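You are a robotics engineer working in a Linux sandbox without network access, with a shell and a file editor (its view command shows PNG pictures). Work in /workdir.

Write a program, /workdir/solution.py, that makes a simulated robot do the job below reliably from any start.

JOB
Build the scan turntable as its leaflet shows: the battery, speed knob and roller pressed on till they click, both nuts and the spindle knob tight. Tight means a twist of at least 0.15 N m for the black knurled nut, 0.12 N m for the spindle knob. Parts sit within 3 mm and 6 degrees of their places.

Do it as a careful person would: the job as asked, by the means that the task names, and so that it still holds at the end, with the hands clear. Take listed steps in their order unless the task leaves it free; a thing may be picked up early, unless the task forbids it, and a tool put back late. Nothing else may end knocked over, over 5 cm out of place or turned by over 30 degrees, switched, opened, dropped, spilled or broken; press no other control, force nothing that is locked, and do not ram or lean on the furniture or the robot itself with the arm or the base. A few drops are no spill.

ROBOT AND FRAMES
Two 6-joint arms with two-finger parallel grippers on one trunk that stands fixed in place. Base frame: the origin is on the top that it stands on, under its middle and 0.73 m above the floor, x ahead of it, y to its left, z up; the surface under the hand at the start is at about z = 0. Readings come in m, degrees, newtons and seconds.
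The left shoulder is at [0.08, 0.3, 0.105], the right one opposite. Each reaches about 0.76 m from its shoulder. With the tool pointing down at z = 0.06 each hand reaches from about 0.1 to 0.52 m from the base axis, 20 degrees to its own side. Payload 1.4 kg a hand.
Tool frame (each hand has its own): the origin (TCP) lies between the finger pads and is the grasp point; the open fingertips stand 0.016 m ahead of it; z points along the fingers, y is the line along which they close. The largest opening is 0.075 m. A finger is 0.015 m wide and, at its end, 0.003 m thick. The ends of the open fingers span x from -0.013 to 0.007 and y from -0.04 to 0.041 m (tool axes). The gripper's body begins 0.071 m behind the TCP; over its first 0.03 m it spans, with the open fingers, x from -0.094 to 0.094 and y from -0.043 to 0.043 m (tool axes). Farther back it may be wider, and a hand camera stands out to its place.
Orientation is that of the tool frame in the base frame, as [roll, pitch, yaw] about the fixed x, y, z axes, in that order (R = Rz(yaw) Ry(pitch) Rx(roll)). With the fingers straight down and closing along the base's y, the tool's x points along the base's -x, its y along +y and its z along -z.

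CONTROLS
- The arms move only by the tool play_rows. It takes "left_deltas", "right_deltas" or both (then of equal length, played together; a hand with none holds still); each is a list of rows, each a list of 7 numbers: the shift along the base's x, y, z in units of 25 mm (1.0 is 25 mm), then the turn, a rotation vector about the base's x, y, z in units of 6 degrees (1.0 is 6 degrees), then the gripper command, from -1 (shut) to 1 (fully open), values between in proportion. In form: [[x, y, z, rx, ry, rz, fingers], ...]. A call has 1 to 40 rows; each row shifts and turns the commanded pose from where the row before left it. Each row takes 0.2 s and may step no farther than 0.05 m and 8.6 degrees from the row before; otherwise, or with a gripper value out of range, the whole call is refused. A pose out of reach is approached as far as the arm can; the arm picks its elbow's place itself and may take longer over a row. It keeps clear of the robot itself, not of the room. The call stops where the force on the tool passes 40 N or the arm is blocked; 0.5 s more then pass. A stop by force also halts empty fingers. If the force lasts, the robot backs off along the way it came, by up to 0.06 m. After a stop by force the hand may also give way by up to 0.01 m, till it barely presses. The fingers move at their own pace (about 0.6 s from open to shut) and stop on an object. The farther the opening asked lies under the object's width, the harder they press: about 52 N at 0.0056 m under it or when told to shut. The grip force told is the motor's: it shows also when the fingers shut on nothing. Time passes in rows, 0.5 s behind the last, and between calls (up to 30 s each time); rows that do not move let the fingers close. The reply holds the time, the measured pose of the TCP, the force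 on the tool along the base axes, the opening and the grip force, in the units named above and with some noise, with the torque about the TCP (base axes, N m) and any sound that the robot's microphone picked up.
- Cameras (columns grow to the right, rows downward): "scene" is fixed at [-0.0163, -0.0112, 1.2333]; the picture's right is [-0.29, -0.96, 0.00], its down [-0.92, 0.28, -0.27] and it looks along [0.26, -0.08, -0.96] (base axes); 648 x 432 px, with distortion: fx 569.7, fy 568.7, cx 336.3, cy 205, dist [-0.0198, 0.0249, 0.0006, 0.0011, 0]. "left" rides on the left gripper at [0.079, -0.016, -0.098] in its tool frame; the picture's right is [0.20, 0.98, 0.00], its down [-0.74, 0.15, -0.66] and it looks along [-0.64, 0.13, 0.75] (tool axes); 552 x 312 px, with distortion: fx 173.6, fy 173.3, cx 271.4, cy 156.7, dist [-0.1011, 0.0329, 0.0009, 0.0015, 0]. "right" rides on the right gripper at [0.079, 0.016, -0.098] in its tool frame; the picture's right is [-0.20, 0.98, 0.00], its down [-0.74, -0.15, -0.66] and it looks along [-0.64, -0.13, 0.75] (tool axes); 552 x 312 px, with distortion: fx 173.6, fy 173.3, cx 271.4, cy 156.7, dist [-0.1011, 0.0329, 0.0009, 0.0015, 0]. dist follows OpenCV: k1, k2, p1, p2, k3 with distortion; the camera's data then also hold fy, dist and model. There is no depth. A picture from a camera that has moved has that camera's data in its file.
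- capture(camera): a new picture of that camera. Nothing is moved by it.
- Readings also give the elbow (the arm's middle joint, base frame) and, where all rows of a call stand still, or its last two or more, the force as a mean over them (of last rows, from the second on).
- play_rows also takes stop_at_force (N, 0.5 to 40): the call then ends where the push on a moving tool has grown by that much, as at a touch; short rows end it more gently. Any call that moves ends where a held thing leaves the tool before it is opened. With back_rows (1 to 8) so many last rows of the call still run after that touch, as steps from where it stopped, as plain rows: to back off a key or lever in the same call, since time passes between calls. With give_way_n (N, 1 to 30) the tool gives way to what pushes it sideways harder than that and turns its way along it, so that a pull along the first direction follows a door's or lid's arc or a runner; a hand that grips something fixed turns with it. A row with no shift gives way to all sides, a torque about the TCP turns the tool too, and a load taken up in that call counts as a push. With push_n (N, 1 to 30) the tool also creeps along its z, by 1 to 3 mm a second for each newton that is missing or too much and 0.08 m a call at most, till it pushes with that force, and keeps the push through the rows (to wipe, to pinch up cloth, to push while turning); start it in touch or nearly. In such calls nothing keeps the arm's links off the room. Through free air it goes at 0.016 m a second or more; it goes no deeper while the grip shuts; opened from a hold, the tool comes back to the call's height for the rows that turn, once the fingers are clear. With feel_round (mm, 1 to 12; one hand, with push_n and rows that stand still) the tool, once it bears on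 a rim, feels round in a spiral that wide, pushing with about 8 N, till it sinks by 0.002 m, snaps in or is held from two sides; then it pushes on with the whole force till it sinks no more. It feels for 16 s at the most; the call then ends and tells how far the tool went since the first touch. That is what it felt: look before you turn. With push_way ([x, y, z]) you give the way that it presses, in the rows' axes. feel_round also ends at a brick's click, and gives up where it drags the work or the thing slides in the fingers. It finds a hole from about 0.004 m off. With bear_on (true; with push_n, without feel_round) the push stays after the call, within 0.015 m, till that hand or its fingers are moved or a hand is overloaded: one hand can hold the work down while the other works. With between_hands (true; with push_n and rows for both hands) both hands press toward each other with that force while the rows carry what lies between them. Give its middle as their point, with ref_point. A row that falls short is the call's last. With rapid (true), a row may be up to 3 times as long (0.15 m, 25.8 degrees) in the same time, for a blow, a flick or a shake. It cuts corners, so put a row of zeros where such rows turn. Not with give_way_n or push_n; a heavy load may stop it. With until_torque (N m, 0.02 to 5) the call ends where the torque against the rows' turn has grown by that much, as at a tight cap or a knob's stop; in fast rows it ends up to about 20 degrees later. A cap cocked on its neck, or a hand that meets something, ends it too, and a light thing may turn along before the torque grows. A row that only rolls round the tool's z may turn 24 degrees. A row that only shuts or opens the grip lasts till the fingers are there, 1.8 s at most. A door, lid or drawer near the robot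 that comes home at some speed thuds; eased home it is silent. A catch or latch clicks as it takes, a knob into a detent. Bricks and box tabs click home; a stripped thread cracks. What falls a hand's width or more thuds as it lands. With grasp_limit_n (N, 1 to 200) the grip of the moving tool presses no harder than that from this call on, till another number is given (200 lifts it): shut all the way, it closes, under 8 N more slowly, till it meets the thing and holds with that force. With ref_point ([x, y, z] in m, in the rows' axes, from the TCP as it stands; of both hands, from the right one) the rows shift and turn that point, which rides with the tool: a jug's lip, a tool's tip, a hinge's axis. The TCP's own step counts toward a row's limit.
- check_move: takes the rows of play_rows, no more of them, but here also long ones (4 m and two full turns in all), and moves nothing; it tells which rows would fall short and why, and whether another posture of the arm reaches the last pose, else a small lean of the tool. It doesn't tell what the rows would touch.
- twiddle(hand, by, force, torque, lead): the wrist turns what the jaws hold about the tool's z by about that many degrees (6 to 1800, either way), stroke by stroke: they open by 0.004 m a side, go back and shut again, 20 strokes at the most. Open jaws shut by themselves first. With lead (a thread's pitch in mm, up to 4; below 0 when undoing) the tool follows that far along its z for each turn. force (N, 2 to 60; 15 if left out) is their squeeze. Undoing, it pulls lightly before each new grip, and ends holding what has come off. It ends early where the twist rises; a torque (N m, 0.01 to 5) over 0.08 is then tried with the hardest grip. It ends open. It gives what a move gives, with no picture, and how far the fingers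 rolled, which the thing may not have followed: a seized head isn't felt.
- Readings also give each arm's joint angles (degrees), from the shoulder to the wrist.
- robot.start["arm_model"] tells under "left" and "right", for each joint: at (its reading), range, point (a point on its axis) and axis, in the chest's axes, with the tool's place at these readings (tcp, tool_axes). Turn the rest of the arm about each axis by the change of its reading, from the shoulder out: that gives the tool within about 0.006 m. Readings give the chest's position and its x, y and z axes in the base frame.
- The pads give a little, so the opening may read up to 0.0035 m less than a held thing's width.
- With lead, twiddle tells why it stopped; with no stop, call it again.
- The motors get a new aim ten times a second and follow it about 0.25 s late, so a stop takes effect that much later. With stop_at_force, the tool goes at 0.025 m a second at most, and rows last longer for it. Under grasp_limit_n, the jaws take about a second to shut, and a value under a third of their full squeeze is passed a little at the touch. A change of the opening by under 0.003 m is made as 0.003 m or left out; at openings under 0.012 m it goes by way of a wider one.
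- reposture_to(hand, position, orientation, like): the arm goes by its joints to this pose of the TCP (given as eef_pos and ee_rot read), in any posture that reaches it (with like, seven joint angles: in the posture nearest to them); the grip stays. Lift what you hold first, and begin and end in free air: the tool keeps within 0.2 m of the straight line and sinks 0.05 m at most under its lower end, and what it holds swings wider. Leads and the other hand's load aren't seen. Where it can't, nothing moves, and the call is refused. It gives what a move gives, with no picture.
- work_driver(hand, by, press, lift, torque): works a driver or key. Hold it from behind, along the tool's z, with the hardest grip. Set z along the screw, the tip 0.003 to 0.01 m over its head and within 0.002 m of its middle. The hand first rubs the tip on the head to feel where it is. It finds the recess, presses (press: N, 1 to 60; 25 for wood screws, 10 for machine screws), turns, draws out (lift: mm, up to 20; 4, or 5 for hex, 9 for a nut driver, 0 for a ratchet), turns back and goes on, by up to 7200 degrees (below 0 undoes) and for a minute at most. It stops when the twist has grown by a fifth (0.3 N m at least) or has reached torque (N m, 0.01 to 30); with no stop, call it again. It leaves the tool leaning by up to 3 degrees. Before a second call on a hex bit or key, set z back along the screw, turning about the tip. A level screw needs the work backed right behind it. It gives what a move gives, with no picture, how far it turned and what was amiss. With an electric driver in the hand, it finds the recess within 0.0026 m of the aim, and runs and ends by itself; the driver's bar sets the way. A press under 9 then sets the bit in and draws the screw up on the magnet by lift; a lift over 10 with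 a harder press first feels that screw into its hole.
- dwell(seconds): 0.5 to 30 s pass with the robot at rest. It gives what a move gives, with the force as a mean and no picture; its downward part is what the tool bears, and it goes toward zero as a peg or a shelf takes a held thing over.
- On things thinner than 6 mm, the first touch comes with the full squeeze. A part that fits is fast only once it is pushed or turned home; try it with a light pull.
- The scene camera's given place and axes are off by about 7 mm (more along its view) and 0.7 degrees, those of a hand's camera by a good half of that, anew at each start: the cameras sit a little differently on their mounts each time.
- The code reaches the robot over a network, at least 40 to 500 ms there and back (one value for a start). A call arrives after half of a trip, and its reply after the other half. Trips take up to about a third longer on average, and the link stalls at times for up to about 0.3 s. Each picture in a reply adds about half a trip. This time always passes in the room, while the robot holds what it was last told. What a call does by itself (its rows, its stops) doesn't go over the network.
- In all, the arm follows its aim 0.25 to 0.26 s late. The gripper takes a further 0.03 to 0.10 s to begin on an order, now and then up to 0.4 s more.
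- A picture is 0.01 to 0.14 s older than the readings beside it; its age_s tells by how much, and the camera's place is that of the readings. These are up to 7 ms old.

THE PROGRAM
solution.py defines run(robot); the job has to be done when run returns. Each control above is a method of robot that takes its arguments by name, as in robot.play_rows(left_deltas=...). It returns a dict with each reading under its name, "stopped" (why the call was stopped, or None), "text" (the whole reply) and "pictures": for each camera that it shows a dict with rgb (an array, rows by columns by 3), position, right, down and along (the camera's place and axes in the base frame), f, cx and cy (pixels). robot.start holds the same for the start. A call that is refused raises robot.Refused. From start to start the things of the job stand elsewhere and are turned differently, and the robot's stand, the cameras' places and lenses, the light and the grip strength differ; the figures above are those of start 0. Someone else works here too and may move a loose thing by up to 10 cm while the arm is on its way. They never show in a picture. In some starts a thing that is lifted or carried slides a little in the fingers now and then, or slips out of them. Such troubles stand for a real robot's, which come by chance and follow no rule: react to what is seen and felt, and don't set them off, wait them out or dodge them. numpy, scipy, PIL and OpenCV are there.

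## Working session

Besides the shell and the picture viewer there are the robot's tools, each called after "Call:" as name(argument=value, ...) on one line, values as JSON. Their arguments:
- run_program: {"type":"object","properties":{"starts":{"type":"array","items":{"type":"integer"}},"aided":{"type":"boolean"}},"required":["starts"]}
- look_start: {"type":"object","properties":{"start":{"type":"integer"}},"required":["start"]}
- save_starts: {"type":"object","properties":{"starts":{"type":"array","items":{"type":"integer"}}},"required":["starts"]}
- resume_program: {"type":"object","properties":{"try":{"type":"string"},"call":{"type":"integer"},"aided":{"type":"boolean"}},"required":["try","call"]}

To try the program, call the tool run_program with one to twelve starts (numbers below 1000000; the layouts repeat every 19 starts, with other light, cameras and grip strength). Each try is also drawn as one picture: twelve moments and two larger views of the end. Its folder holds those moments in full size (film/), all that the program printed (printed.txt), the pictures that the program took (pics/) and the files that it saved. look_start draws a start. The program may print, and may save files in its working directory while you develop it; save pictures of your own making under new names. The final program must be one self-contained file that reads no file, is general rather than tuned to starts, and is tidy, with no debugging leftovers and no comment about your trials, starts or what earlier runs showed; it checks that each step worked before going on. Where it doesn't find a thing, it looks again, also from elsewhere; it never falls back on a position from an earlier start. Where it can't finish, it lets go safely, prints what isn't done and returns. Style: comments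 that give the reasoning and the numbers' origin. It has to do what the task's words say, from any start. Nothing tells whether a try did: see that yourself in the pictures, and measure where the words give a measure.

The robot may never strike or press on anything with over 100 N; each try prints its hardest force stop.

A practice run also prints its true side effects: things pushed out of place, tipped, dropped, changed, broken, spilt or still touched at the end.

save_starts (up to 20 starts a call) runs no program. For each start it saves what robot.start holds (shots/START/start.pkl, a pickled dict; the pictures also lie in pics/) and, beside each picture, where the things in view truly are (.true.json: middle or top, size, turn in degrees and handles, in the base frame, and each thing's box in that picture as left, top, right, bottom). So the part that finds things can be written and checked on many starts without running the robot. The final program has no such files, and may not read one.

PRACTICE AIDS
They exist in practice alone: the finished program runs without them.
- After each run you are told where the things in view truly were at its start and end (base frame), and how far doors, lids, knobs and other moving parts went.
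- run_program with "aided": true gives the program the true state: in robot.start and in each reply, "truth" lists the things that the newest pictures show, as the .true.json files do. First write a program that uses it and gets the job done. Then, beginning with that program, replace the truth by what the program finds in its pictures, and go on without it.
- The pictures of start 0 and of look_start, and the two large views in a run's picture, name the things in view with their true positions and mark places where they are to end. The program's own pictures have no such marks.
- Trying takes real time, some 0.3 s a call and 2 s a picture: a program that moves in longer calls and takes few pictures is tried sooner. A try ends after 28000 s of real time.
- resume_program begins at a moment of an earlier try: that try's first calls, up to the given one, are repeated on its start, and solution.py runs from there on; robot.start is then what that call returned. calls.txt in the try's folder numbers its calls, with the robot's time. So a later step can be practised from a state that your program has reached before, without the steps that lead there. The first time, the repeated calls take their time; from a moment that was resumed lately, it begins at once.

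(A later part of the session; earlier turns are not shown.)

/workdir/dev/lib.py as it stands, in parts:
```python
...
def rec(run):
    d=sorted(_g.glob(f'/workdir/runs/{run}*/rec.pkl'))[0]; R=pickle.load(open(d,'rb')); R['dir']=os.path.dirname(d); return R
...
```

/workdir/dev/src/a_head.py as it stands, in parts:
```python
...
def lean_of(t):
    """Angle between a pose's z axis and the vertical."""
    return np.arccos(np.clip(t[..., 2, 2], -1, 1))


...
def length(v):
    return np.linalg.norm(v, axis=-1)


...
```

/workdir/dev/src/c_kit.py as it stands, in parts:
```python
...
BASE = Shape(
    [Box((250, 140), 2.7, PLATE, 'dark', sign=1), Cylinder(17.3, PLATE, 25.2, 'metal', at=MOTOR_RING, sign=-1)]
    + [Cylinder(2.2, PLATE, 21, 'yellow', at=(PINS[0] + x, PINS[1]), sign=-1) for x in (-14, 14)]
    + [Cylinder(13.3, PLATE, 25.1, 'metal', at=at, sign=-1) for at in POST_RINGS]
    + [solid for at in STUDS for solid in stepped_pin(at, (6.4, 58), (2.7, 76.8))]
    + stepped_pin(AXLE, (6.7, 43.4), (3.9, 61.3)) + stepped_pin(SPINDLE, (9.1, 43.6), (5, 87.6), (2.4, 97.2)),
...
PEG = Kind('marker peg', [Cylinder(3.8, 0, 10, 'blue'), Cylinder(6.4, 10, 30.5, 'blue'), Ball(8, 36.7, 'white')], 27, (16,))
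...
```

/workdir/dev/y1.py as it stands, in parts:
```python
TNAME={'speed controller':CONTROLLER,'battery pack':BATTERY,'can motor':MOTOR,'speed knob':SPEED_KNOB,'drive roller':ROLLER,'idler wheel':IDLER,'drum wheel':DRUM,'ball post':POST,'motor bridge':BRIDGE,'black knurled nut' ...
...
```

```bash
cd /workdir/dev; python sh.py 024_start7 748 905 move peck stroke setback | cut -c1-110 | awk 'NR<26 || NR>44'
```

```text
751 move nut right 2.3 None tilt 12 [ 229.7 -146.8   -1.4]
767 peck [0. 0.] [-7.3  9.5 77.6] h 77.6 [-0.9 -0.1  0.5]
768 peck [0. 0.] [-0.4  0.5 76.3] h 76.3 [0.3 0.4 0.3]
769 peck [0. 0.] [-0.7  0.1 79. ] h 79.0 [-0.2  0.2  0. ]
770 peck [4.7 4.5] [ 2.4  5.3 76.8] h 76.8 [0.8 1.6 5. ]
771 peck [ 0.1 -0.1] [ 1.4 -0.5 76.6] h 76.7 [1.2 2.1 5.9]
772 peck [-0.2  0. ] [-0.8 -0.2 74. ] h 74.2 [ 2.6 -0.2  4.2]
774 stroke None T -0.01 r -70 [0.  0.4 3.1] [0.5 0.9 5.7] w 20.5
781 stroke stopped in row 9 (ri T 0.00 r 30 [ 0.9 -0.3  0.3] [ 34.1 -11.6  -0.2] w 0.0
782 stroke None T -0.01 r -66 [-4.  -2.1  0.3] [-11.3 -27.8  -0.5] w 0.0
788 stroke None T -0.02 r -70 [-0.7 -0.5  0.1] [0.5 0.9 4.3] w 20.7
795 stroke None T 0.05 r -70 [-3.  -2.4  0.6] [-0.3 -0.1  7.3] w 20.5
802 stroke None T 0.03 r -70 [-3.6 -0.2  0.2] [-0.8 -1.2  4.1] w 20.7
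808 stroke None T 0.02 r -70 [-2.7 -3.2 -0.3] [0.7 1.  4.9] w 20.7
811 stroke None T 0.03 r -70 [-1.8 -3.5  0.5] [0.7 1.3 4.1] w 20.2
816 stroke None T 0.04 r -71 [0.8 0.4 1. ] [1.8 2.  4.8] w 20.5
819 stroke None T 0.02 r -70 [-2.8 -2.4 -0.6] [1.3 1.3 3.4] w 20.9
822 stroke None T 0.08 r -70 [-1.1 -0.4  0.8] [0.2 0.5 4.2] w 20.5
832 stroke None T 0.07 r -70 [-3.4 -3.6 -0.2] [0.3 0.8 4.4] w 20.5
839 stroke None T 0.07 r -70 [ 0.1 -2.2  1.1] [0.7 2.3 3.4] w 20.9
845 stroke None T 0.03 r -70 [-1.8 -3.3  0.3] [1.6 2.3 1.8] w 20.5
849 stroke None T 0.04 r -70 [-3.4 -4.7 -3.1] [1.3 2.4 1.4] w 20.5
856 stroke stopped in row 28 (r T 0.04 r -67 [-1.3 -1.   0.3] [0.4 1.9 2. ] w 20.7
857 stroke None T 0.21 r -69 [-2.3 -0.3  0.2] [2.  2.1 1.5] w 20.7
864 stroke stopped in row 3 (ri T -0.02 r 66 [-1.1 -0.5 -0.9] [ 1.3 -1.1  0.8] w 20.5
884 stroke stopped in row 2 (ri T 0.01 r 40 [-0.8 -2.1  0.7] [-0.1 -0.3  0.7] w 20.5
885 stroke stopped in row 2 (ri T 0.04 r 39 [-0.3  0.   0.9] [-0.3 -0.2  0.8] w 20.5
886 stroke stopped in row 2 (ri T -0.01 r 38 [-0.5  0.9  0.5] [-0.4 -0.1  0.9] w 20.7
887 stroke stopped in row 2 (ri T -0.04 r 37 [-0.5 -1.   0.6] [-0.3 -0.1  0.8] w 20.7
888 stroke stopped in row 2 (ri T -0.09 r 36 [0.5 0.5 1.7] [-0.8 -0.2  0.9] w 20.7
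889 stroke stopped in row 3 (ri T -0.03 r 34 [0.1 0.6 1.1] [-0.7  0.   0.8] w 20.7
890 stroke stopped in row 2 (ri T -0.10 r 32 [0.6 0.4 1.3] [-0.5  0.1  0.8] w 20.7
891 stroke stopped in row 3 (ri T -0.11 r 29 [-0.1 -0.1  1.1] [-1.4 -0.3  0.8] w 20.7
895 stroke stopped in row 2 (ri T 0.05 r 70 [-1.3 -1.5  0.1] [ 0.7 -1.1  0.5] w 20.5
896 stroke stopped in row 2 (ri T 0.00 r 69 [-0.5  0.1  0.3] [ 0.5 -1.2  0.5] w 20.7
897 stroke stopped in row 28 (r T 0.05 r -68 [-0.1  0.   0.6] [1.6 2.3 0.3] w 20.7
898 stroke stopped in row 1 (ri T 0.00 r -69 [-0.4 -0.6  0.6] [0.3 1.8 0.4] w 20.7
903 setback stopped in row 1 (right hand): the held thing left the tool; the commanded pose is now the measure
```

```bash
cd /workdir/dev; python sh.py 024_start7 85 400 move low held base peck sink setback inspect | cut -c1-130 | head -64
```

```text
88 move motor right 2.1 None tilt 18 [144.3 177.4  -1.4]
96 low 0.70 [150.6 180.1   0.4] lean 0.1 d [ 1.4 -0.6  4. ] [-0.  -0.1 -0. ]
99 held 0.96/0.84 [151.4 179.4  15.3] lean 0.3 d [ 0.4 -0.9 -0. ] [ 0.4 -0.  -0.2] w 24.6
101 base 0.88 944 [406.8 -61.2   0.6] [  0.   -0.2 -74.2]
103 held 0.93/0.93 [400.9 -34.5  34.2] lean 0.4 d [-0.1 -0.3 -0.1] [ 0.4 -0.1  0.1] w 24.6
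103 base 0.81 781 [406.7 -60.9   0.3] [ -0.2   0.3 -74.2]
104 peck [0. 0.] [-0.4 -0.2 30.3] h 30.3 [2.1 1.3 1.3]
105 peck [-0.1 -0.1] [ 0.6 -1.5 23.1] h 23.1 [1.9 1.2 9.1]
106 peck [1.1 1. ] [ 0.4  0.2 23.1] h 24.6 [1.1 0.1 9.1]
107 peck [1.8 1.4] [ 2.6  2.5 15.9] h 18.1 [0.6 0.9 3.6]
108 sink [ 2.9  3.2 15.2] h 17.5 up 13.9 [ 0.3 -0.3  9.3] 0
109 sink [ 3.8  3.7 16. ] h 18.2 up 12.8 [2.3 2.3 5.4] 1
110 sink [ 3.5  3.  16. ] h 18.2 up 12.1 [2.1 1.7 6.1] 2
111 sink [ 3.6  3.  15.9] h 18.1 up 12.0 [1.5 0.8 6. ] 3
112 peck [1.8 1.4] [ 2.1  3.2 15.7] h 17.9 [-1.7 -0.6  3.9]
113 sink [ 3.   4.9 15.4] h 17.6 up 14.2 [-2.1 -1.1  9.2] 0
114 sink [ 3.6  3.5 16. ] h 18.2 up 12.7 [2.  2.  5.3] 1
115 sink [ 3.8  3.5 16. ] h 18.2 up 12.1 [1.7 1.  4.6] 2
116 sink [ 3.6  3.1 15.9] h 18.2 up 12.1 [1.7 1.7 3.7] 3
117 peck [1.8 1.4] [ 2.5  2.7 16. ] h 18.2 [1.4 1.1 3.5]
118 sink [ 2.4  2.7 15.5] h 17.8 up 14.2 [ 1.8  0.9 10.7] 0
119 sink [ 3.4  3.1 15.9] h 18.1 up 12.4 [2.3 1.4 5.6] 1
120 sink [ 3.5  3.  16. ] h 18.2 up 12.2 [1.7 1.4 6.2] 2
121 sink [ 3.4  2.8 16. ] h 18.2 up 12.1 [1.3 2.1 5.2] 3
122 peck [2.  1.5] [ 2.3  2.5 15.6] h 17.9 [-0.7  0.8  3.2]
123 sink [ 2.4  2.8 15.3] h 17.5 up 14.3 [1.2 1.3 9.4] 0
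124 sink [ 3.   2.4 15.8] h 18.0 up 12.6 [2.  2.3 5.1] 1
125 sink [ 3.2  3.1 16. ] h 18.2 up 12.3 [1.4 2.1 5.2] 2
126 sink [ 3.5  3.1 16.1] h 18.3 up 12.2 [2.4 1.4 4.5] 3
127 peck [1.8 1.4] [ 2.6  3.4 15.7] h 17.9 [0.5 0.6 4.1]
128 sink [ 2.6  3.4 15.5] h 17.7 up 14.4 [ 2.4  1.3 10.4] 0
129 sink [ 3.1  2.8 16.2] h 18.4 up 12.7 [1.3 1.1 5.5] 1
130 sink [ 3.3  2.9 16.1] h 18.3 up 12.0 [1.1 2.1 5.1] 2
131 sink [ 3.3  3.1 16.1] h 18.3 up 12.1 [1.3 3.1 5.6] 3
132 peck [1.8 1.4] [-0.8  2.7 22.9] h 25.1 [0.8 1.6 9. ]
135 held 0.85/0.85 [147.2 176.8  15. ] lean 1.3 d [ 0.2  0.2 -0.4] [ 0.2  0.1 -0.1] w 24.4
137 base 0.88 954 [406.5 -61.3   0.2] [ -0.1  -0.1 -74.2]
139 held 0.91/0.91 [397.6 -35.   34.6] lean 0.2 d [-0.2 -0.4 -0. ] [ 0.3 -0.2  0.2] w 24.4
139 base 0.82 760 [406.7 -61.    0.2] [ -0.2   0.2 -74.2]
140 peck [0. 0.] [ 0.3 -1.1 31.2] h 31.3 [0.3 0.6 0.5]
141 peck [0.  0.1] [-0.4 -1.1 22.8] h 22.9 [1.5 1.1 8.7]
142 peck [1.3 1. ] [-0.2 -0.2 22.8] h 24.6 [2.6 2.1 7.8]
143 peck [1.9 1.6] [ 1.5  1.1 22.5] h 25.0 [2.2 1.6 9.1]
144 peck [2.4 2. ] [ 3.1  3.2 15.5] h 18.3 [1.1 0.1 3.3]
145 sink [ 3.3  4.  15.1] h 17.9 up 14.7 [0.8 0.1 8.9] 0
146 sink [ 4.3  3.  16. ] h 18.8 up 13.6 [2.6 1.3 6.2] 1
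147 sink [ 4.7  4.4 16.1] h 18.9 up 12.8 [2.8 2.3 5.9] 2
148 sink [ 4.1  3.  15.6] h 18.4 up 12.2 [0.  0.  4.3] 3
149 peck [2.4 2. ] [ 2.8  3.7 15.7] h 18.5 [0.9 1.2 3.8]
150 sink [ 3.   4.2 15.2] h 18.0 up 14.6 [1.2 0.6 9.6] 0
151 sink [ 4.4  3.6 15.8] h 18.5 up 13.3 [1.7 1.5 5.4] 1
152 sink [ 4.3  3.6 15.6] h 18.4 up 12.6 [1.9 0.7 5.7] 2
153 sink [ 4.3  3.3 15.8] h 18.6 up 12.9 [2.  2.3 6.4] 3
154 peck [2.4 2. ] [ 3.3  3.7 15.6] h 18.3 [-1.  -0.2  3.5]
155 sink [ 3.4  4.2 15.2] h 17.9 up 14.7 [ 0.5  0.8 10.7] 0
156 sink [ 4.4  3.4 15.9] h 18.6 up 13.4 [2.6 2.7 6.2] 1
157 sink [ 4.6  3.7 15.6] h 18.3 up 12.4 [1.2 2.1 6.3] 2
158 sink [ 4.6  3.8 15.6] h 18.4 up 12.7 [2.  2.1 5.8] 3
159 peck [2.4 2. ] [ 3.3  3.  15.6] h 18.4 [-0.1  0.6  4.3]
160 sink [ 3.4  3.4 15.3] h 18.1 up 14.8 [0.8 0.6 9.5] 0
161 sink [ 4.2  3.3 15.8] h 18.6 up 13.2 [1.5 1.5 6. ] 1
162 sink [ 4.2  3.  15.8] h 18.6 up 12.7 [1.1 1.7 5.1] 2
163 sink [ 4.2  3.  15.8] h 18.5 up 12.6 [1.5 1.3 4.8] 3
164 peck [2.6 2.1] [ 3.1  3.6 15.5] h 18.3 [0.8 0.6 3.8]
```

```bash
cd /workdir/dev; cat > t59.py <<'E'
"""per insertion: peck heights (reckoned) and the last sink, with the true foot height afterwards"""
from lib import *
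exec(open('y1.py').readline()); np.set_printoptions(precision=1)
kind=sys.argv[1]
for run in sys.argv[2:]:
    R=rec(run); on=False; o=''
    for n in R['notes']:
        if n['tag']=='move':
            if o: print(o)
            on=kind in n['kind']; o='%s %d %s t%.0f:'%(run[2:3]+run[9:],n['call'],n['arm'][0],180-np.degrees(lean_of(n['grip']))) if on else ''; last=None
        if not on or len(o)>330: continue
        if n['tag']=='peck': o+=' %.0f,%.0f@%.1f(%.0f)'%(*(n['at']*1e3),n['F'][2])
        if n['tag'] in('sink','press') and n.get('rocks',0) in(0,3): o+=' %s%.1f(%.0f)'%(n['tag'][0],n['at'][2]*1e3,n['F'][2])
        if n['tag']=='inspect':
            t=[t for t in R['log'][n['call']-1][2].get('truth',[]) if kind in TNAME.get(t['name'],BASE if 0 else PEG).name and length(np.array(t['centre'][:2])-n['pose'][:2,3])<.01]
            o+=' T%s'%[x['foot_top_z'][0] for x in t]
    if o: print(o)
E
python t59.py motor 024_start2 024_start7 024_start12 023_start2 023_start7 023_start12 019_start1 019_start6 019_start9
```

```text
42 86 r t18:
42 94 r t18: -1,1@28.5(0) -1,-0@17.8(-0) s16.0(7) s16.1(2) T[0.014]
47 88 r t18: -0,-0@30.3(1) 1,-2@23.1(9) 0,0@23.1(9) 3,2@15.9(4) s15.2(9) s15.9(6) 2,3@15.7(4) s15.4(9) s15.9(4) 2,3@16.0(4) s15.5(11) s16.0(5) 2,3@15.6(3) s15.3(9) s16.1(4) 3,3@15.7(4) s15.5(10) s16.1(6) -1,3@22.9(9) 0,-1@31.2(0) -0,-1@22.8(9) -0,-0@22.8(8) 2,1@22.5(9) 3,3@15.5(3) s15.1(9) s15.6(4) 3,4@15.7(4) s15.2(10) s15.8(6) 3,4@15.6(4)
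47 212 r t18: -5,4@26.1(-0) -2,2@27.4(-0) -1,0@29.5(-0) 0,-1@23.0(8) 1,0@23.2(7) 2,1@22.9(7) 4,3@17.5(5) s16.9(10) s17.2(5) 3,3@17.5(6) s17.0(8) s17.6(5) 3,2@17.1(3) s16.7(9) s17.4(4) 3,2@19.1(1) s17.3(7) s17.9(4) 3,2@17.7(2) s17.2(8) s17.4(4) -2,2@26.9(1) -1,1@29.4(0) 0,-0@23.1(8) 2,-1@23.2(8) 2,0@23.3(7) 3,2@17.7(4) s17.4(10) s18.0(4)
47 344 r t18: -12,-1@25.6(0) -2,-1@27.9(1) -0,0@30.9(1) 1,2@17.5(5) s17.0(10) s17.5(6) 1,1@17.1(5) s16.6(10) s17.5(6) 1,1@17.3(6) s16.8(12) s17.2(6) 1,1@17.3(6) s16.4(11) s16.8(6) T[0.014] T[0.014] T[0.014]
412 91 l t12: 1,-3@30.2(0) 0,-0@24.1(10) 1,-1@24.2(10) 2,-0@24.2(9) -2,0@24.1(9) 2,0@24.2(10) 1,-1@24.1(9) 2,-0@24.2(10) 3,-2@23.9(9) 2,-1@29.9(-0) 0,1@24.5(10) -1,-1@24.3(10) 2,-2@12.7(2) s12.3(10) T[0.014] T[0.014] T[0.014]
32 90 r t18: -2,-0@26.3(0) 2,-1@24.4(8) 0,-1@23.9(7) 1,-0@24.0(7) 0,-0@24.0(6) 3,1@18.6(1) s12.5(3) T[0.014]
37 89 r t18: -1,-1@29.8(1) 1,-1@22.0(10) 2,0@22.2(8) 2,2@22.0(7) 1,3@14.1(1) s11.7(9) T[0.014]
312 90 l t12: -1,-1@28.3(1) 1,-2@17.1(-1) s13.9(4) T[0.014]
91 80 l t10: 1,0@31.3(1) 1,-0@14.5(1) s13.0(8) T[0.014]
96 77 l t10: 0,-0@31.2(0) -1,-1@26.3(8) 1,-0@26.1(10) 1,-0@26.2(8) 0,1@25.5(9) -1,1@23.3(8) 0,-0@22.9(8) -1,-1@23.1(6) 1,0@23.6(7) 2,1@23.7(7) 1,-1@24.2(8) -0,-1@24.0(8) 1,-1@23.9(8)
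96 121 r t12: 1,-1@29.2(-0) 0,2@21.1(1) s14.4(3) s14.3(9) T[0.014]
99 75 r t18: 2,4@26.2(1) -1,-1@14.4(5) s13.6(8) T[0.014]
```

```bash
cd /workdir/dev; wc -l src/*
```

```text
   128 src/a_head.py
   174 src/b_shapes.py
    90 src/c_kit.py
   169 src/d_view.py
   168 src/e_kin.py
   142 src/e_scan.py
   249 src/f_arm.py
    79 src/g_calib.py
   203 src/h_table.py
   114 src/i_plan.py
   268 src/j_hand.py
   313 src/k_job.py
  2097 total
```

```bash
cd /workdir/dev; cat src/j_hand*
```

```text
# ---------------------------------------------------------------------------
# Holding, inserting and tightening a part.
# ---------------------------------------------------------------------------

class Hold:
    """A part between the fingers; `grip` is its pose in the tool frame.  Against the dark base the
    edges of dark parts mislead, so the grip is measured over the mat, at the part's `origin`."""

    def __init__(self, arm, part):
        self.arm, self.kind, self.width, self.origin = arm, part.shape, arm.opening, part.pose
        # The fingers have centred the part, and squared it if it has flat sides.
        self.grip = inverse(arm.tool) @ part.pose
        if len(self.kind.grips) < len(YAWS):
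            self.grip = self.grip @ standing(0, 0, wrapped(np.arctan2(-self.grip[1, 0], self.grip[1, 1]), np.pi / 2))
        self.grip[1, 3] -= carry(self.grip, self.kind.level * UP[None])[0, 1]

    @property
    def thing(self):
        return Thing(self.kind, self.arm.tool @ self.grip)

    @property
    def load(self):
        return carry(self.grip, self.kind.hull)

    @property
    def lost(self):
        return self.arm.opening < self.width - 4 * MM

    def sight(self, view, others, margin):
        """A fit of the part, and whether it has slid: then it must fit better so, by this margin.
        One view tells a part's lean and its distance too poorly, so these are left as they were."""
        tool, guess = self.arm.tool, self.thing.pose
        doubt = spread(np.array([1.2, 0.4, 0.7]) * MM, np.array([0.4, 0.4, 0.8]) * DEG, tool[:3, :3],
                       guess[:3, 3] - carry(tool, PINCH[None])[0])
        stayed = Fit(view, self.kind, guess, doubt, others)
        slid = search_fit(view, self.kind, guess, doubt + spread(4 * MM * UP, 0), others) if stayed.match < 0.85 else stayed
        note('held', kind=self.kind, cam=view.pose, tool=tool, w=self.arm.opening, pose=stayed.pose, slid=slid.pose, guess=guess, m0=stayed.match, match=slid.match)  # DEV
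        apart = length(np.subtract(*view.project(np.array([slid.pose, stayed.pose])[:, :3, 3])))
        return (slid, True) if slid.match > stayed.match + margin and apart > 1.5 else (stayed, False)

    def measure(self, others):
        """Measures how the part sits in the fingers now; tells whether it was recognised."""
        fit, _ = self.sight(self.arm.look(), others, 0.1)
        self.check()
        if fit.match > 0.3:
            self.grip = inverse(self.arm.tool) @ fit.pose
        return fit.match > 0.3

    def check(self):
        if self.lost:
            raise Setback(f'the {self.kind.name} slipped out')


class Insertion:
    """Brings a held part from above its place into it.

    The fits are tighter than the arm is exact, the pins have flat tops, and friction stops the arm
    from sliding under load.  So the part is set on lightly, and lifted and set on elsewhere if it
    did not go in.  `errors` are guesses of how far the part truly is from where it is reckoned; each
    miss makes some of them less likely, and the next try goes where most of the rest agree."""

    def __init__(self, table, hold, step, turn):
        self.table, self.hold, self.arm, self.step, self.turn = table, hold, hold.arm, step, turn
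        self.drift = np.zeros(3)  # How far the part lands from where it is sent.
        self.push = 4.5 * self.arm.softness(hold.thing.pose[:3, 3])  # 4.5 N: enough to be sure of a touch.
        self.arm.sounds = ''
        view = self.arm.look()
        _, self.in_doubt = hold.sight(view, [table.build], 0.2)
        self.sight_seat(view)
        # A single camera is least sure along its line of sight; one guess in four is a wild one.
        sight = unit(self.seat[:3, :3].T @ (view.eye - hold.thing.pose[:3, 3]))
        draws = RANDOM.normal(size=(3000, 4)) * RANDOM.choice([1, 1, 1, 2.2], (3000, 1))
        self.errors = 0.45 * MM * draws[:, :3] + 1.2 * MM * draws[:, 3:] * sight
        self.odds = np.full(len(draws), 1 / len(draws))

    def sight_seat(self, view):
        self.seat = self.table.sight_base(view, self.step, self.hold.thing) @ self.table.place(self.step, self.turn)
        tool = self.tool_for(np.zeros(2), self.step.seat)
        joints = self.arm.link.inverse(np.array([tool, self.tool_for(np.zeros(2), self.step.top + 5 * MM)]))
        if not np.all(self.arm.reaches(joints, 0)) or self.arm.clearances(
                self.table.terrain(self.arm), joints[0], self.arm.opening).min() < -1.5 * MM:
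            raise Setback(f'the {self.hold.kind.name} cannot be fitted as it is held')

    def tool_for(self, spot, height, lean=np.zeros(3)):
        """The tool's pose that sets the part's foot this far off the seat's middle and above the table."""
        return self.seat @ pose(np.r_[spot, height - self.step.seat] - self.drift, turn(lean)) @ inverse(self.hold.grip)

    def where(self):
        """The foot's offset from the seat's middle, and its height above the table, as reckoned."""
        return (inverse(self.seat) @ self.hold.thing.pose)[:3, 3] + self.step.seat * UP

    @property
    def height(self):
        return self.where()[2] + self.odds @ self.errors[:, 2]

    @property
    def clicked(self):
        return 'snap' in self.arm.sounds

    def peck(self, spot, depth, trust):
        """Lifts the part and lowers it at a spot.  A little swing to the side in between makes every
        joint come from the same side each time, so that the drift repeats and can be allowed for."""
        over = self.tool_for(spot, self.step.top + 8 * MM + max(0.0, self.drift[2]))
        over = raised(over, max(0.0, self.arm.sent[2, 3] - over[2, 3]))
        side = 2 * MM * self.arm.link.frames(self.arm.joints)[2][1]
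        lift = raised(self.arm.sent, over[2, 3] - self.arm.sent[2, 3])
        self.arm.slide(lift, shifted(over, side), over, self.tool_for(spot, depth), step=6 * MM)
        miss = self.where() - np.r_[spot, depth]
        self.drift = np.clip(self.drift + np.multiply(trust, miss), -15 * MM, 15 * MM)
        note('peck', spot=spot, at=self.where(), h=self.height, F=self.arm.force, up=miss[2], depth=depth, drift=self.drift)  # DEV
        self.hold.check()
        return miss

    def chances(self, spots, play):
        """For each spot and each guess, the chance that the part goes in there."""
        return 0.9 / (1 + (length(spots[..., None, :] + self.errors[:, :2]) / play) ** 4)

    def best_spot(self):
        spots = -RANDOM.choice(self.errors[:, :2], 200, p=self.odds)
        return spots[np.argmax(self.chances(spots, self.step.play + 0.3 * MM) @ self.odds)]

    def missed(self, at):
        """Most misses end on the rim, and so tell the error in height; some wedge higher or lower."""
        on_rim = np.exp(-0.5 * ((at[2] + self.errors[:, 2] - self.step.rim) / (0.6 * MM)) ** 2) + 0.03
        self.odds *= (1 - self.chances(at[:2], self.step.play)) * on_rim
        self.odds /= self.odds.sum()

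    def rock(self, spot):
        """Wobbles the part under the push, to free it where it has wedged."""
        depth = self.where()[2] - self.push
        ways = [np.array([np.cos(a), np.sin(a)]) for a in np.arange(9) * np.pi / 4]
        tools = [self.tool_for(spot + 1.5 * MM * way, depth, 2 * DEG * np.array([-way[1], way[0], 0])) for way in ways]
        self.arm.slide(*tools, self.tool_for(spot, depth))

    def sink(self, goal):
        """Lowers a part that has gone in; tells whether it came down to this height."""
        spot, rocks = self.where()[:2], 0
        for _ in range(14):
            if self.arm.held_up - self.drift[2] < 0.6 * self.push:
                self.arm.slide(self.tool_for(spot, self.where()[2] - 1.2 * self.push), step=4 * MM)
            elif self.height > goal + 1.5 * MM and rocks < 3 and not self.clicked:
                self.rock(spot)
                rocks += 1
            else:
                break
            note('sink', at=self.where(), h=self.height, F=self.arm.force, up=self.arm.held_up, rocks=rocks)  # DEV
        return self.height < goal + 3 * MM

    def press(self):
        """Presses till the catch clicks.  The catches take some 16 N; from 28 N on the fingers slide."""
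        for force in 15, 20, 24, 28:
            if not self.clicked:
                self.arm.push(self.hold.thing.pose[:3, 3], force)
                note('press', at=self.where(), h=self.height, F=self.arm.force, up=self.arm.held_up, snap=self.clicked)  # DEV
        self.arm.relax()
        return self.clicked

    def run(self, tries):
        """Tells whether the part went in; if not, it is left in the air."""
        step = self.step
        for _ in range(3):  # In the air, to learn the drift.
            if length(self.peck(np.zeros(2), step.top + 5 * MM, 0.8)) < 3.5 * MM:
                break
        shallow = step.finish == 'screw' or step.rim - step.seat < 6 * MM
        if shallow:
            # The part goes in by only 3 mm; to tell that, the rim is felt first, well off the middle.
            self.peck(6.5 * MM * (self.seat[:3, :3].T @ self.arm.tool[:3, 1])[:2], step.rim - self.push, (0.3, 0.3, 0))
            self.missed(self.where())
        entry = 1.6 * MM if shallow else 3.5 * MM
        for _ in range(tries):
            self.peck(self.best_spot(), step.rim - self.push, (0.35, 0.35, 0))
            if self.clicked:
                return True
            if self.height > step.rim - entry:
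                self.missed(self.where())
            elif step.finish == 'click':
                if self.sink(step.seat + 3 * MM) and self.press():
                    return True
            elif step.finish == 'screw' or self.sink(step.seat):
                return True
        self.arm.slide(raised(self.arm.sent, self.arm.held_up + step.top + 12 * MM - self.where()[2]))
        return False


class Tightening:
    """Screws down a part that sits on its thread, by strokes about the thread's axis.  The tool
    mostly leans, so the robot's own twiddling, which turns about the tool's axis, would not do."""

    PITCH = 1 * MM
    TIGHT = 0.27  # N m: well over the 0.15 asked for, as the reading is good to 0.06.

    def __init__(self, table, hold, step, turn):
        self.table, self.hold, self.arm, self.step, self.turn = table, hold, hold.arm, step, turn
        self.base = table.sight_base(self.arm.look(), step, hold.thing)
        self.top = (inverse(self.base) @ hold.thing.pose)[2, 3]
        self.turned, self.idle = 0.0, []

    def postures(self, angles, sunk=0.0):
        """Joint angles that turn the part by these angles from how it was set on."""
        height = max(self.step.seat, self.top - self.PITCH * self.turned / (2 * np.pi)) - sunk
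        places = standing(*self.table.place(self.step)[:2, 3], self.turn + angles, height)
        return self.arm.link.inverse(self.base @ places @ inverse(self.hold.grip))

    def span(self):
        """The angles of the longest stroke that the arm and the room allow."""
        angles = np.arange(70, -71, -5) * DEG
        low = np.nan_to_num(self.postures(angles, self.top - self.step.seat))
        fine = np.isfinite(tool_costs(self.arm, self.table.terrain(self.arm), self.arm.link.forward(low),
                                      self.hold.width + 10 * MM, 8 * MM))
        middle = len(angles) // 2
        return angles[middle + 1 - np.logical_and.accumulate(fine[middle::-1]).sum():
                      middle + np.logical_and.accumulate(fine[middle:]).sum()]

    @property
    def angle(self):
        return wrapped(yaw_of(inverse(self.base) @ self.hold.thing.pose) - self.turn)

    @property
    def twist(self):
        """The torque beyond what the joints' friction shows in a free stroke."""
        return self.arm.torque[2] - np.clip(np.median(self.idle or [0.1]), 0, 0.3)

    def stroke(self, angles, near_end=False):
        """Turns the part through these angles, pushing it lightly down; tells whether it got tight.
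        Near the end the twist grows by 0.012 N m a degree, so there it goes by small steps."""
        start = self.angle
        while len(angles) and self.twist < self.TIGHT:
            path = angles[:1] if near_end or self.twist > 0.1 else angles
            stop = self.arm.attempt(self.postures(path, 2 * MM), 0.8, until_torque=0.3)
            angles = angles[1:][angles[1:] < self.angle] if stop else angles[len(path):]
            note('stroke', stop=stop, T=self.arm.torque[2], F=self.arm.force, reached=self.angle, at=(inverse(self.base @ self.table.place(self.step)) @ self.hold.thing.pose)[:3, 3], w=self.arm.opening)  # DEV
        self.turned += max(0.0, start - self.angle)
        if self.twist < 0.1:
            self.idle.append(self.arm.torque[2])
        return self.twist >= self.TIGHT

    def take_anew(self, angles, look):
        """Lets go, turns the hand back to the first of these angles, and grips again."""
        arm, hold = self.arm, self.hold
        here = self.angle
        arm.goal, arm.span = arm.joints, hold.width + 10 * MM
        arm.follow([arm.goal] * 2 + [*self.postures(np.r_[here, angles[angles > here][::-1]])], 0.8)
        if look:
            self.base = self.table.sight_base(arm.look(), self.step, Thing(hold.kind, self.table.base @ self.table.place(self.step)))
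            arm.follow(self.postures(angles[:1]))
        arm.settle(PINCH, 1.5 * MM)
        arm.set_fingers(0)
        if hold.lost:
            raise Setback(f'the {hold.kind.name} is not on its thread')

    def run(self):
        """A twist counts as tight only if it comes again with the next grip."""
        angles = self.span()
        if len(angles) < 6:
            raise Setback(f'there is no room to turn the {self.hold.kind.name}')
        was_tight = self.stroke(angles[angles < 0])
        for count in range(1, 100):
            self.take_anew(angles, count % 5 == 0)
            before = self.turned
            tight = self.stroke(angles[1:], was_tight)
            if tight and was_tight and self.turned - before < 45 * DEG:
                return
            if self.turned > 11 * 2 * np.pi:  # The threads have about six turns.
                break
            was_tight = tight
        raise Setback(f'the {self.hold.kind.name} does not get tight')
```

```bash
cd /workdir/dev; cat src/k_job*
```

```text
# ---------------------------------------------------------------------------
# The job.
# ---------------------------------------------------------------------------

OVER_PARTS = 0.085  # With the TCP this high, the fingers pass over any loose part, wherever it is.


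class Job:
    def __init__(self, robot):
        self.robot, self.arms = robot, [Arm(robot, side) for side in ('left', 'right')]
        self.table, self.hold, self.done = Table(self.arms), None, 0
        self.scene_error = np.eye(4)  # From where the scene camera is said to be to where it is.

    # Getting about.

    def travel(self, arm, goal):
        """Takes an arm to these joint angles, with the other one parked."""
        for other in self.arms:
            if other is not arm:
                self.park(other)
        self.cross(arm, goal)

    def cross(self, arm, goal):
        if not arm.reaches(goal, 0):
            raise Setback(f'the {arm.side} arm cannot reach there')
        load = self.hold.load if self.hold and self.hold.arm is arm else np.zeros((0, 3))
        floor = OVER_PARTS + np.max(-load @ arm.tool[2, :3] - 0.02, initial=0)
        way, lack = arm.route(self.table.terrain(arm), goal, load, floor)
        if lack > 3 * MM: say('route lacks', round(lack * 1e3))  # DEV
        if lack > 0.02:
            raise Setback(f'the {arm.side} arm has no clear way')
        arm.bias = arm.bias * np.exp(-length(goal - arm.goal) / (45 * DEG))  # It holds only near where it was learnt.
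        arm.follow(way, 0.8 if len(load) else 1.0)

    def park(self, arm):
        if length(arm.goal - PARKED) > 5 * DEG:
            self.cross(arm, PARKED)

    # Looking.

    def overlook(self):
        """A picture of the scene camera, with the arms out of its way."""
        for arm in self.arms:
            self.park(arm)
        view = View(self.robot.capture(camera='scene')['pictures']['scene'])
        view.pose = self.scene_error @ view.told
        return view

    def outlooks(self):
        """Pictures of the table by the hands, as each raised arm swings over it."""
        for arm in self.arms:
            for swing in 0, 25, 50:
                arm.follow(np.radians([swing, 0, 80, 85, 90, 0]), 1.0)
                yield arm.look()
            arm.follow(PARKED, 1.0)

    def locate_base(self, overview):
        for view in itertools.chain([overview], self.outlooks()):
            base = find_base(self.table.scan(view, with_build=True), Assembly(self.table.fitted))
            if base is not None:
                self.table.base = base
                return
        raise Setback('the base is nowhere to be seen')

    def vantages(self, arm, target, distances, margin):
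        """Postures, in random order and above all loose parts, from which a hand looks down at a point."""
        terrain = self.table.terrain(arm, [block((0, 600), (-700, 700), (0, 55))])
        postures, cameras = arm.vantages(terrain, target, distances, margin)
        return RANDOM.permutation(postures[unit(cameras[:, :3, 3] - target)[:, 2] > 0.5])

    def peer(self, target):
        """A picture of a point by the nearer hand that can see it, or None."""
        for arm in sorted(self.arms, key=lambda arm: length(arm.link.points[0] - target)):
            for joints in self.vantages(arm, target, (0.16, 0.2, 0.25), 0.015):
                if not self.table.build.hides(target[None], (arm.link.forward(joints) @ arm.mount)[:3, 3])[0]:
                    self.travel(arm, joints)
                    return arm.look()

    def calibrate(self):
        """Has each hand look at the base from the postures that tell most about the arm's errors."""
        calibration = Calibration(self.arms, self.table.base)
        for arm in self.arms:
            seen = 0
            for _ in range(14):
                # Until the first pictures are in, the hand may be 2 cm from where it is reckoned.
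                distances, margin = ((0.25, 0.29, 0.33), 0.03) if seen < 2 else ((0.18, 0.23, 0.29), 0.015)
                postures = self.vantages(arm, raised(self.table.base, 0.03)[:3, 3], distances, margin)[:60]
                self.travel(arm, max(postures, key=lambda joints: calibration.gain(arm, joints), default=PARKED))
                seen += calibration.learn(arm.look())
                self.table.base = calibration.base()
                if seen == 8:
                    break
            else:
                raise Setback(f'the {arm.side} hand does not recognise the base')

    def get_bearings(self):
        """Finds the base and the fixtures, and calibrates the arms and then the scene camera on the base."""
        view = self.overlook()
        self.locate_base(view)
        first = self.table.base
        self.table.chart(view)
        self.calibrate()
        view, base = self.overlook(), self.table.base
        # The scene camera's given pose is off by about 7 mm and 0.7 degrees.
        fit = search_fit(view, BASE, base, spread(8 * MM, 0.7 * DEG, arm=base[:3, 3] - view.eye))
        note('scene', match=fit.match, pose=fit.pose, first=first, base=base)  # DEV
        if fit.match < 0.55 or length(np.subtract(*view.project(np.array([fit.pose, first])[:, :3, 3]))) > 4:
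            raise Setback('the base was moved during calibration')
        self.scene_error = base @ inverse(fit.pose)
        view.pose = self.scene_error @ view.told
        self.table.chart(view)

    def survey(self, kind):
        """Brings the table up to date, and hunts with the hands for a part of this kind if none shows."""
        table, view = self.table, self.overlook()
        if Fit(table.scan(view, with_build=True).view, table.build.shape, table.base, spread(2 * MM, 0.5 * DEG)).match < 0.45:
            self.locate_base(view)
        table.take_stock(view)
        for target in table.hiding_places():
            if table.parts(kind):
                return
            view = self.peer(target)
            if view:
                table.examine(view, target)
        if not table.parts(kind):
            raise Setback(f'no loose {kind.name} is to be seen')

    # Handling.

    def pick(self, move):
        arm, part, kind, table = move.arm, move.part, move.part.shape, self.table
        arm.span, rise = min(WIDEST, move.width + SPARE), headroom(kind, part.pose)
        self.travel(arm, arm.lifted(arm.link.inverse(raised(part.pose @ move.grip, rise)), OVER_PARTS))
        arm.learn()
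        table.examine(arm.look(), part.pose[:3, 3])
        if part not in table.parts(kind) or part.worth < SURE:
            raise Setback(f'the {kind.name} is not where it was seen')
        if not np.isfinite(tool_costs(arm, table.terrain(arm), (part.pose @ move.grip)[None], arm.span, rise, 2 * MM)[0]):
            raise Setback(f'there is no room for this grip on the {kind.name}')
        way = [raised(part.pose @ move.grip, rise)]
        for _ in range(3):
            arm.slide(*way, raised(part.pose @ move.grip, 1 * MM))
            arm.settle(PINCH, 1.3 * MM)
            # The second view comes from another side, and so mends the first one's error in depth.
            view = arm.look()
            fit = search_fit(view, kind, part.pose, part.doubt + spread(0.7 * MM, 0.2 * DEG), table.around(part))
            note('low', kind=kind, cam=view.pose, tool=arm.tool, w=arm.opening, pose=fit.pose, guess=part.pose, match=fit.match)  # DEV
            if fit.match < 0.4:
                raise Setback(f'the {kind.name} is not between the fingers')
            way, off, part.pose = [], length(gap(fit.pose, part.pose)[:2]), fit.pose
            if off < 2 * MM:
                break
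        arm.set_fingers(0)
        # The pads give by up to 3.5 mm.
        if not -4.5 * MM < arm.opening - move.width < 2.5 * MM:
            arm.set_fingers(move.width + SPARE)
            raise Setback(f'the fingers did not close on the {kind.name}')
        self.hold = Hold(arm, part)
        table.loose.remove(part)
        arm.rise(15 * MM)
        if not self.hold.measure([table.build]):
            raise Setback(f'the {kind.name} is not in the fingers as it should be')

    def bring(self, place, height=0.0):
        """Takes the held part to this pose, or above it if the TCP is to be at this height."""
        arm = self.hold.arm
        self.travel(arm, arm.lifted(arm.link.inverse(place @ inverse(self.hold.grip)), height))
        self.hold.check()

    def let_go(self):
        hold, arm, self.hold = self.hold, self.hold.arm, None
        clear = headroom(hold.kind, hold.thing.pose)
        arm.relax()
        arm.set_fingers(hold.width + 12 * MM)
        arm.rise(clear)

    def set_down(self, place):
        arm = self.hold.arm
        self.bring(raised(place, 20 * MM))
        arm.learn()
        self.hold.measure([self.table.build])
        arm.slide(raised(place, 2 * MM) @ inverse(self.hold.grip))
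        for _ in range(4):
            if arm.held_up < 4 * MM:
                arm.slide(raised(arm.sent, -4 * MM))
        self.table.loose.append(Sighting(self.hold.kind, levelled(self.hold.thing.pose), quality=SURE))
        self.let_go()

    def insert(self, step, turn):
        hold, table = self.hold, self.table
        for attempt, tries in enumerate((8, 16)):
            if attempt:  # The part may have shifted in the fingers.
                self.bring(raised(hold.origin, 20 * MM))
                hold.measure([table.build])
            above = lambda: raised(table.base @ table.place(step, turn), step.top - step.seat + 10 * MM)
            # A first look from above all pins tells whether the base is still where it was.
            self.bring(above(), 0.15)
            table.sight_base(hold.arm.look(), step, hold.thing)
            self.bring(above())
            hold.arm.learn()
            insertion = Insertion(table, hold, step, turn)
            if (attempt or not insertion.in_doubt) and insertion.run(tries):
                return
        raise Setback(f'the {hold.kind.name} does not go into its place')

    def inspect(self, arm, step, place):
        """Looks whether a part sits in its place: with the hand that has left it, and in doubt from elsewhere."""
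        for attempt in range(3):
            top = raised(self.table.base @ place, step.kind.height)[:3, 3]
            view = self.peer(top) if attempt else arm.look()
            if not view:
                continue
            base = self.table.sight_base(view, step, Thing(step.kind, self.table.base @ place))
            others = [Thing(Assembly(self.table.fitted), base)]
            seated = Fit(view, step.kind, base @ place, spread(0.6 * MM, 1 * DEG), others)
            astray = search_fit(view, step.kind, base @ place, spread(6 * MM, 3 * DEG), others)
            note('inspect', kind=step.kind, cam=view.pose, tool=view.arm.tool, w=view.arm.opening, pose=seated.pose, off=gap(astray.pose, base @ place), match=seated.match, m1=astray.match, count=seated.count, place=place)  # DEV
            if seated.match > max(0.45, astray.match - 0.12):
                return True
        if astray.match > 0.55:
            self.table.loose.append(Sighting(step.kind, astray.pose))
        return False

    def fit(self, step, turn):
        hold = self.hold
        self.insert(step, turn)
        felt = step.finish == 'screw' or 'snap' in hold.arm.sounds
        if step.finish == 'screw':
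            self.hold = None  # It must not be lifted any more.
            Tightening(self.table, hold, step, turn).run()
            self.hold = hold
        self.let_go()
        place = self.table.place(step, turn)
        if not felt and not self.inspect(hold.arm, step, place):
            raise Setback(f'the {step.kind.name} does not sit in its place')
        self.table.fitted.append(Thing(step.kind, place))

    def put_back(self):
        """Sets the held part down where it came from, or else on the nearest bare spot."""
        arm, hold = self.hold.arm, self.hold
        arm.rise(hold.kind.height + 0.03)
        terrain, origin = self.table.terrain(arm), hold.origin[:3, 3]
        spots = [origin] * int(origin[2] < 5 * MM) + self.table.bare_spots(terrain, hold.kind, origin)
        for spot in spots:
            places = standing(*spot[:2], yaw_of(hold.origin) + YAWS * DEG)
            costs = tool_costs(arm, terrain, places @ inverse(hold.grip), hold.width + 12 * MM, 0.025)
            if costs.min() < 9:
                return self.set_down(places[np.argmin(costs)])
        raise Setback(f'there is no room to set the {hold.kind.name} down')

    def recover(self):
        """Sets down what is still held, and brings the hands clear."""
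        if self.hold and not self.hold.lost:
            self.put_back()
        self.hold = None
        for arm in self.arms:
            if length(arm.goal - PARKED) > 5 * DEG:
                arm.relax()
                arm.set_fingers(max(arm.span, arm.opening + 10 * MM))
                arm.rise(0.03)
                self.park(arm)

    def persist(self, action, tries):
        """Runs an action till it gives True, with the count of the setbacks so far as its argument."""
        setbacks, tidy = 0, True
        for _ in range(tries):
            try:
                if not tidy:
                    self.recover()
                tidy = True
                if action(setbacks):
                    return
            except (Setback, self.robot.Refused) as setback:
                print(f'Trying anew: {setback}.')
                note('setback', text=str(setback), tb=traceback.format_exc())  # DEV
                setbacks, tidy = setbacks + 1, False
        raise Setback('there were too many setbacks')

    def advance(self, step, setbacks):
        """Makes one move for a step; tells whether that completed it."""
        self.survey(step.kind)
        move = plan_move(self.table, self.arms, step, 0.4 * setbacks)
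        note('move', kind=step.kind, arm=move.arm.side, cost=move.cost, spot=move.spot, grip=move.grip, turn=move.turn, pose=move.part.pose)  # DEV
        self.pick(move)
        if move.spot is None:
            self.fit(step, move.turn)
        else:
            self.set_down(pose(move.spot, about(2, move.turn)))
        return move.spot is None

    def prepare(self):
        for arm in self.arms:
            arm.follow([arm.lifted(arm.joints, 0.22), PARKED], 1.0)
        self.persist(lambda setbacks: self.get_bearings() or True, 3)

    def work(self, step):
        self.persist(lambda setbacks: self.advance(step, setbacks), 12)

    def run(self):
        try:
            self.prepare()
            for step in STEPS:
                self.work(step)
                self.done += 1
        except Setback as setback:
            print(f'Giving up: {setback}.  Not fitted:', ', '.join(step.kind.name for step in STEPS[self.done:]) + '.')
        self.persist(lambda setbacks: self.recover() or True, 3)


def run(robot):
    Job(robot).run()
```

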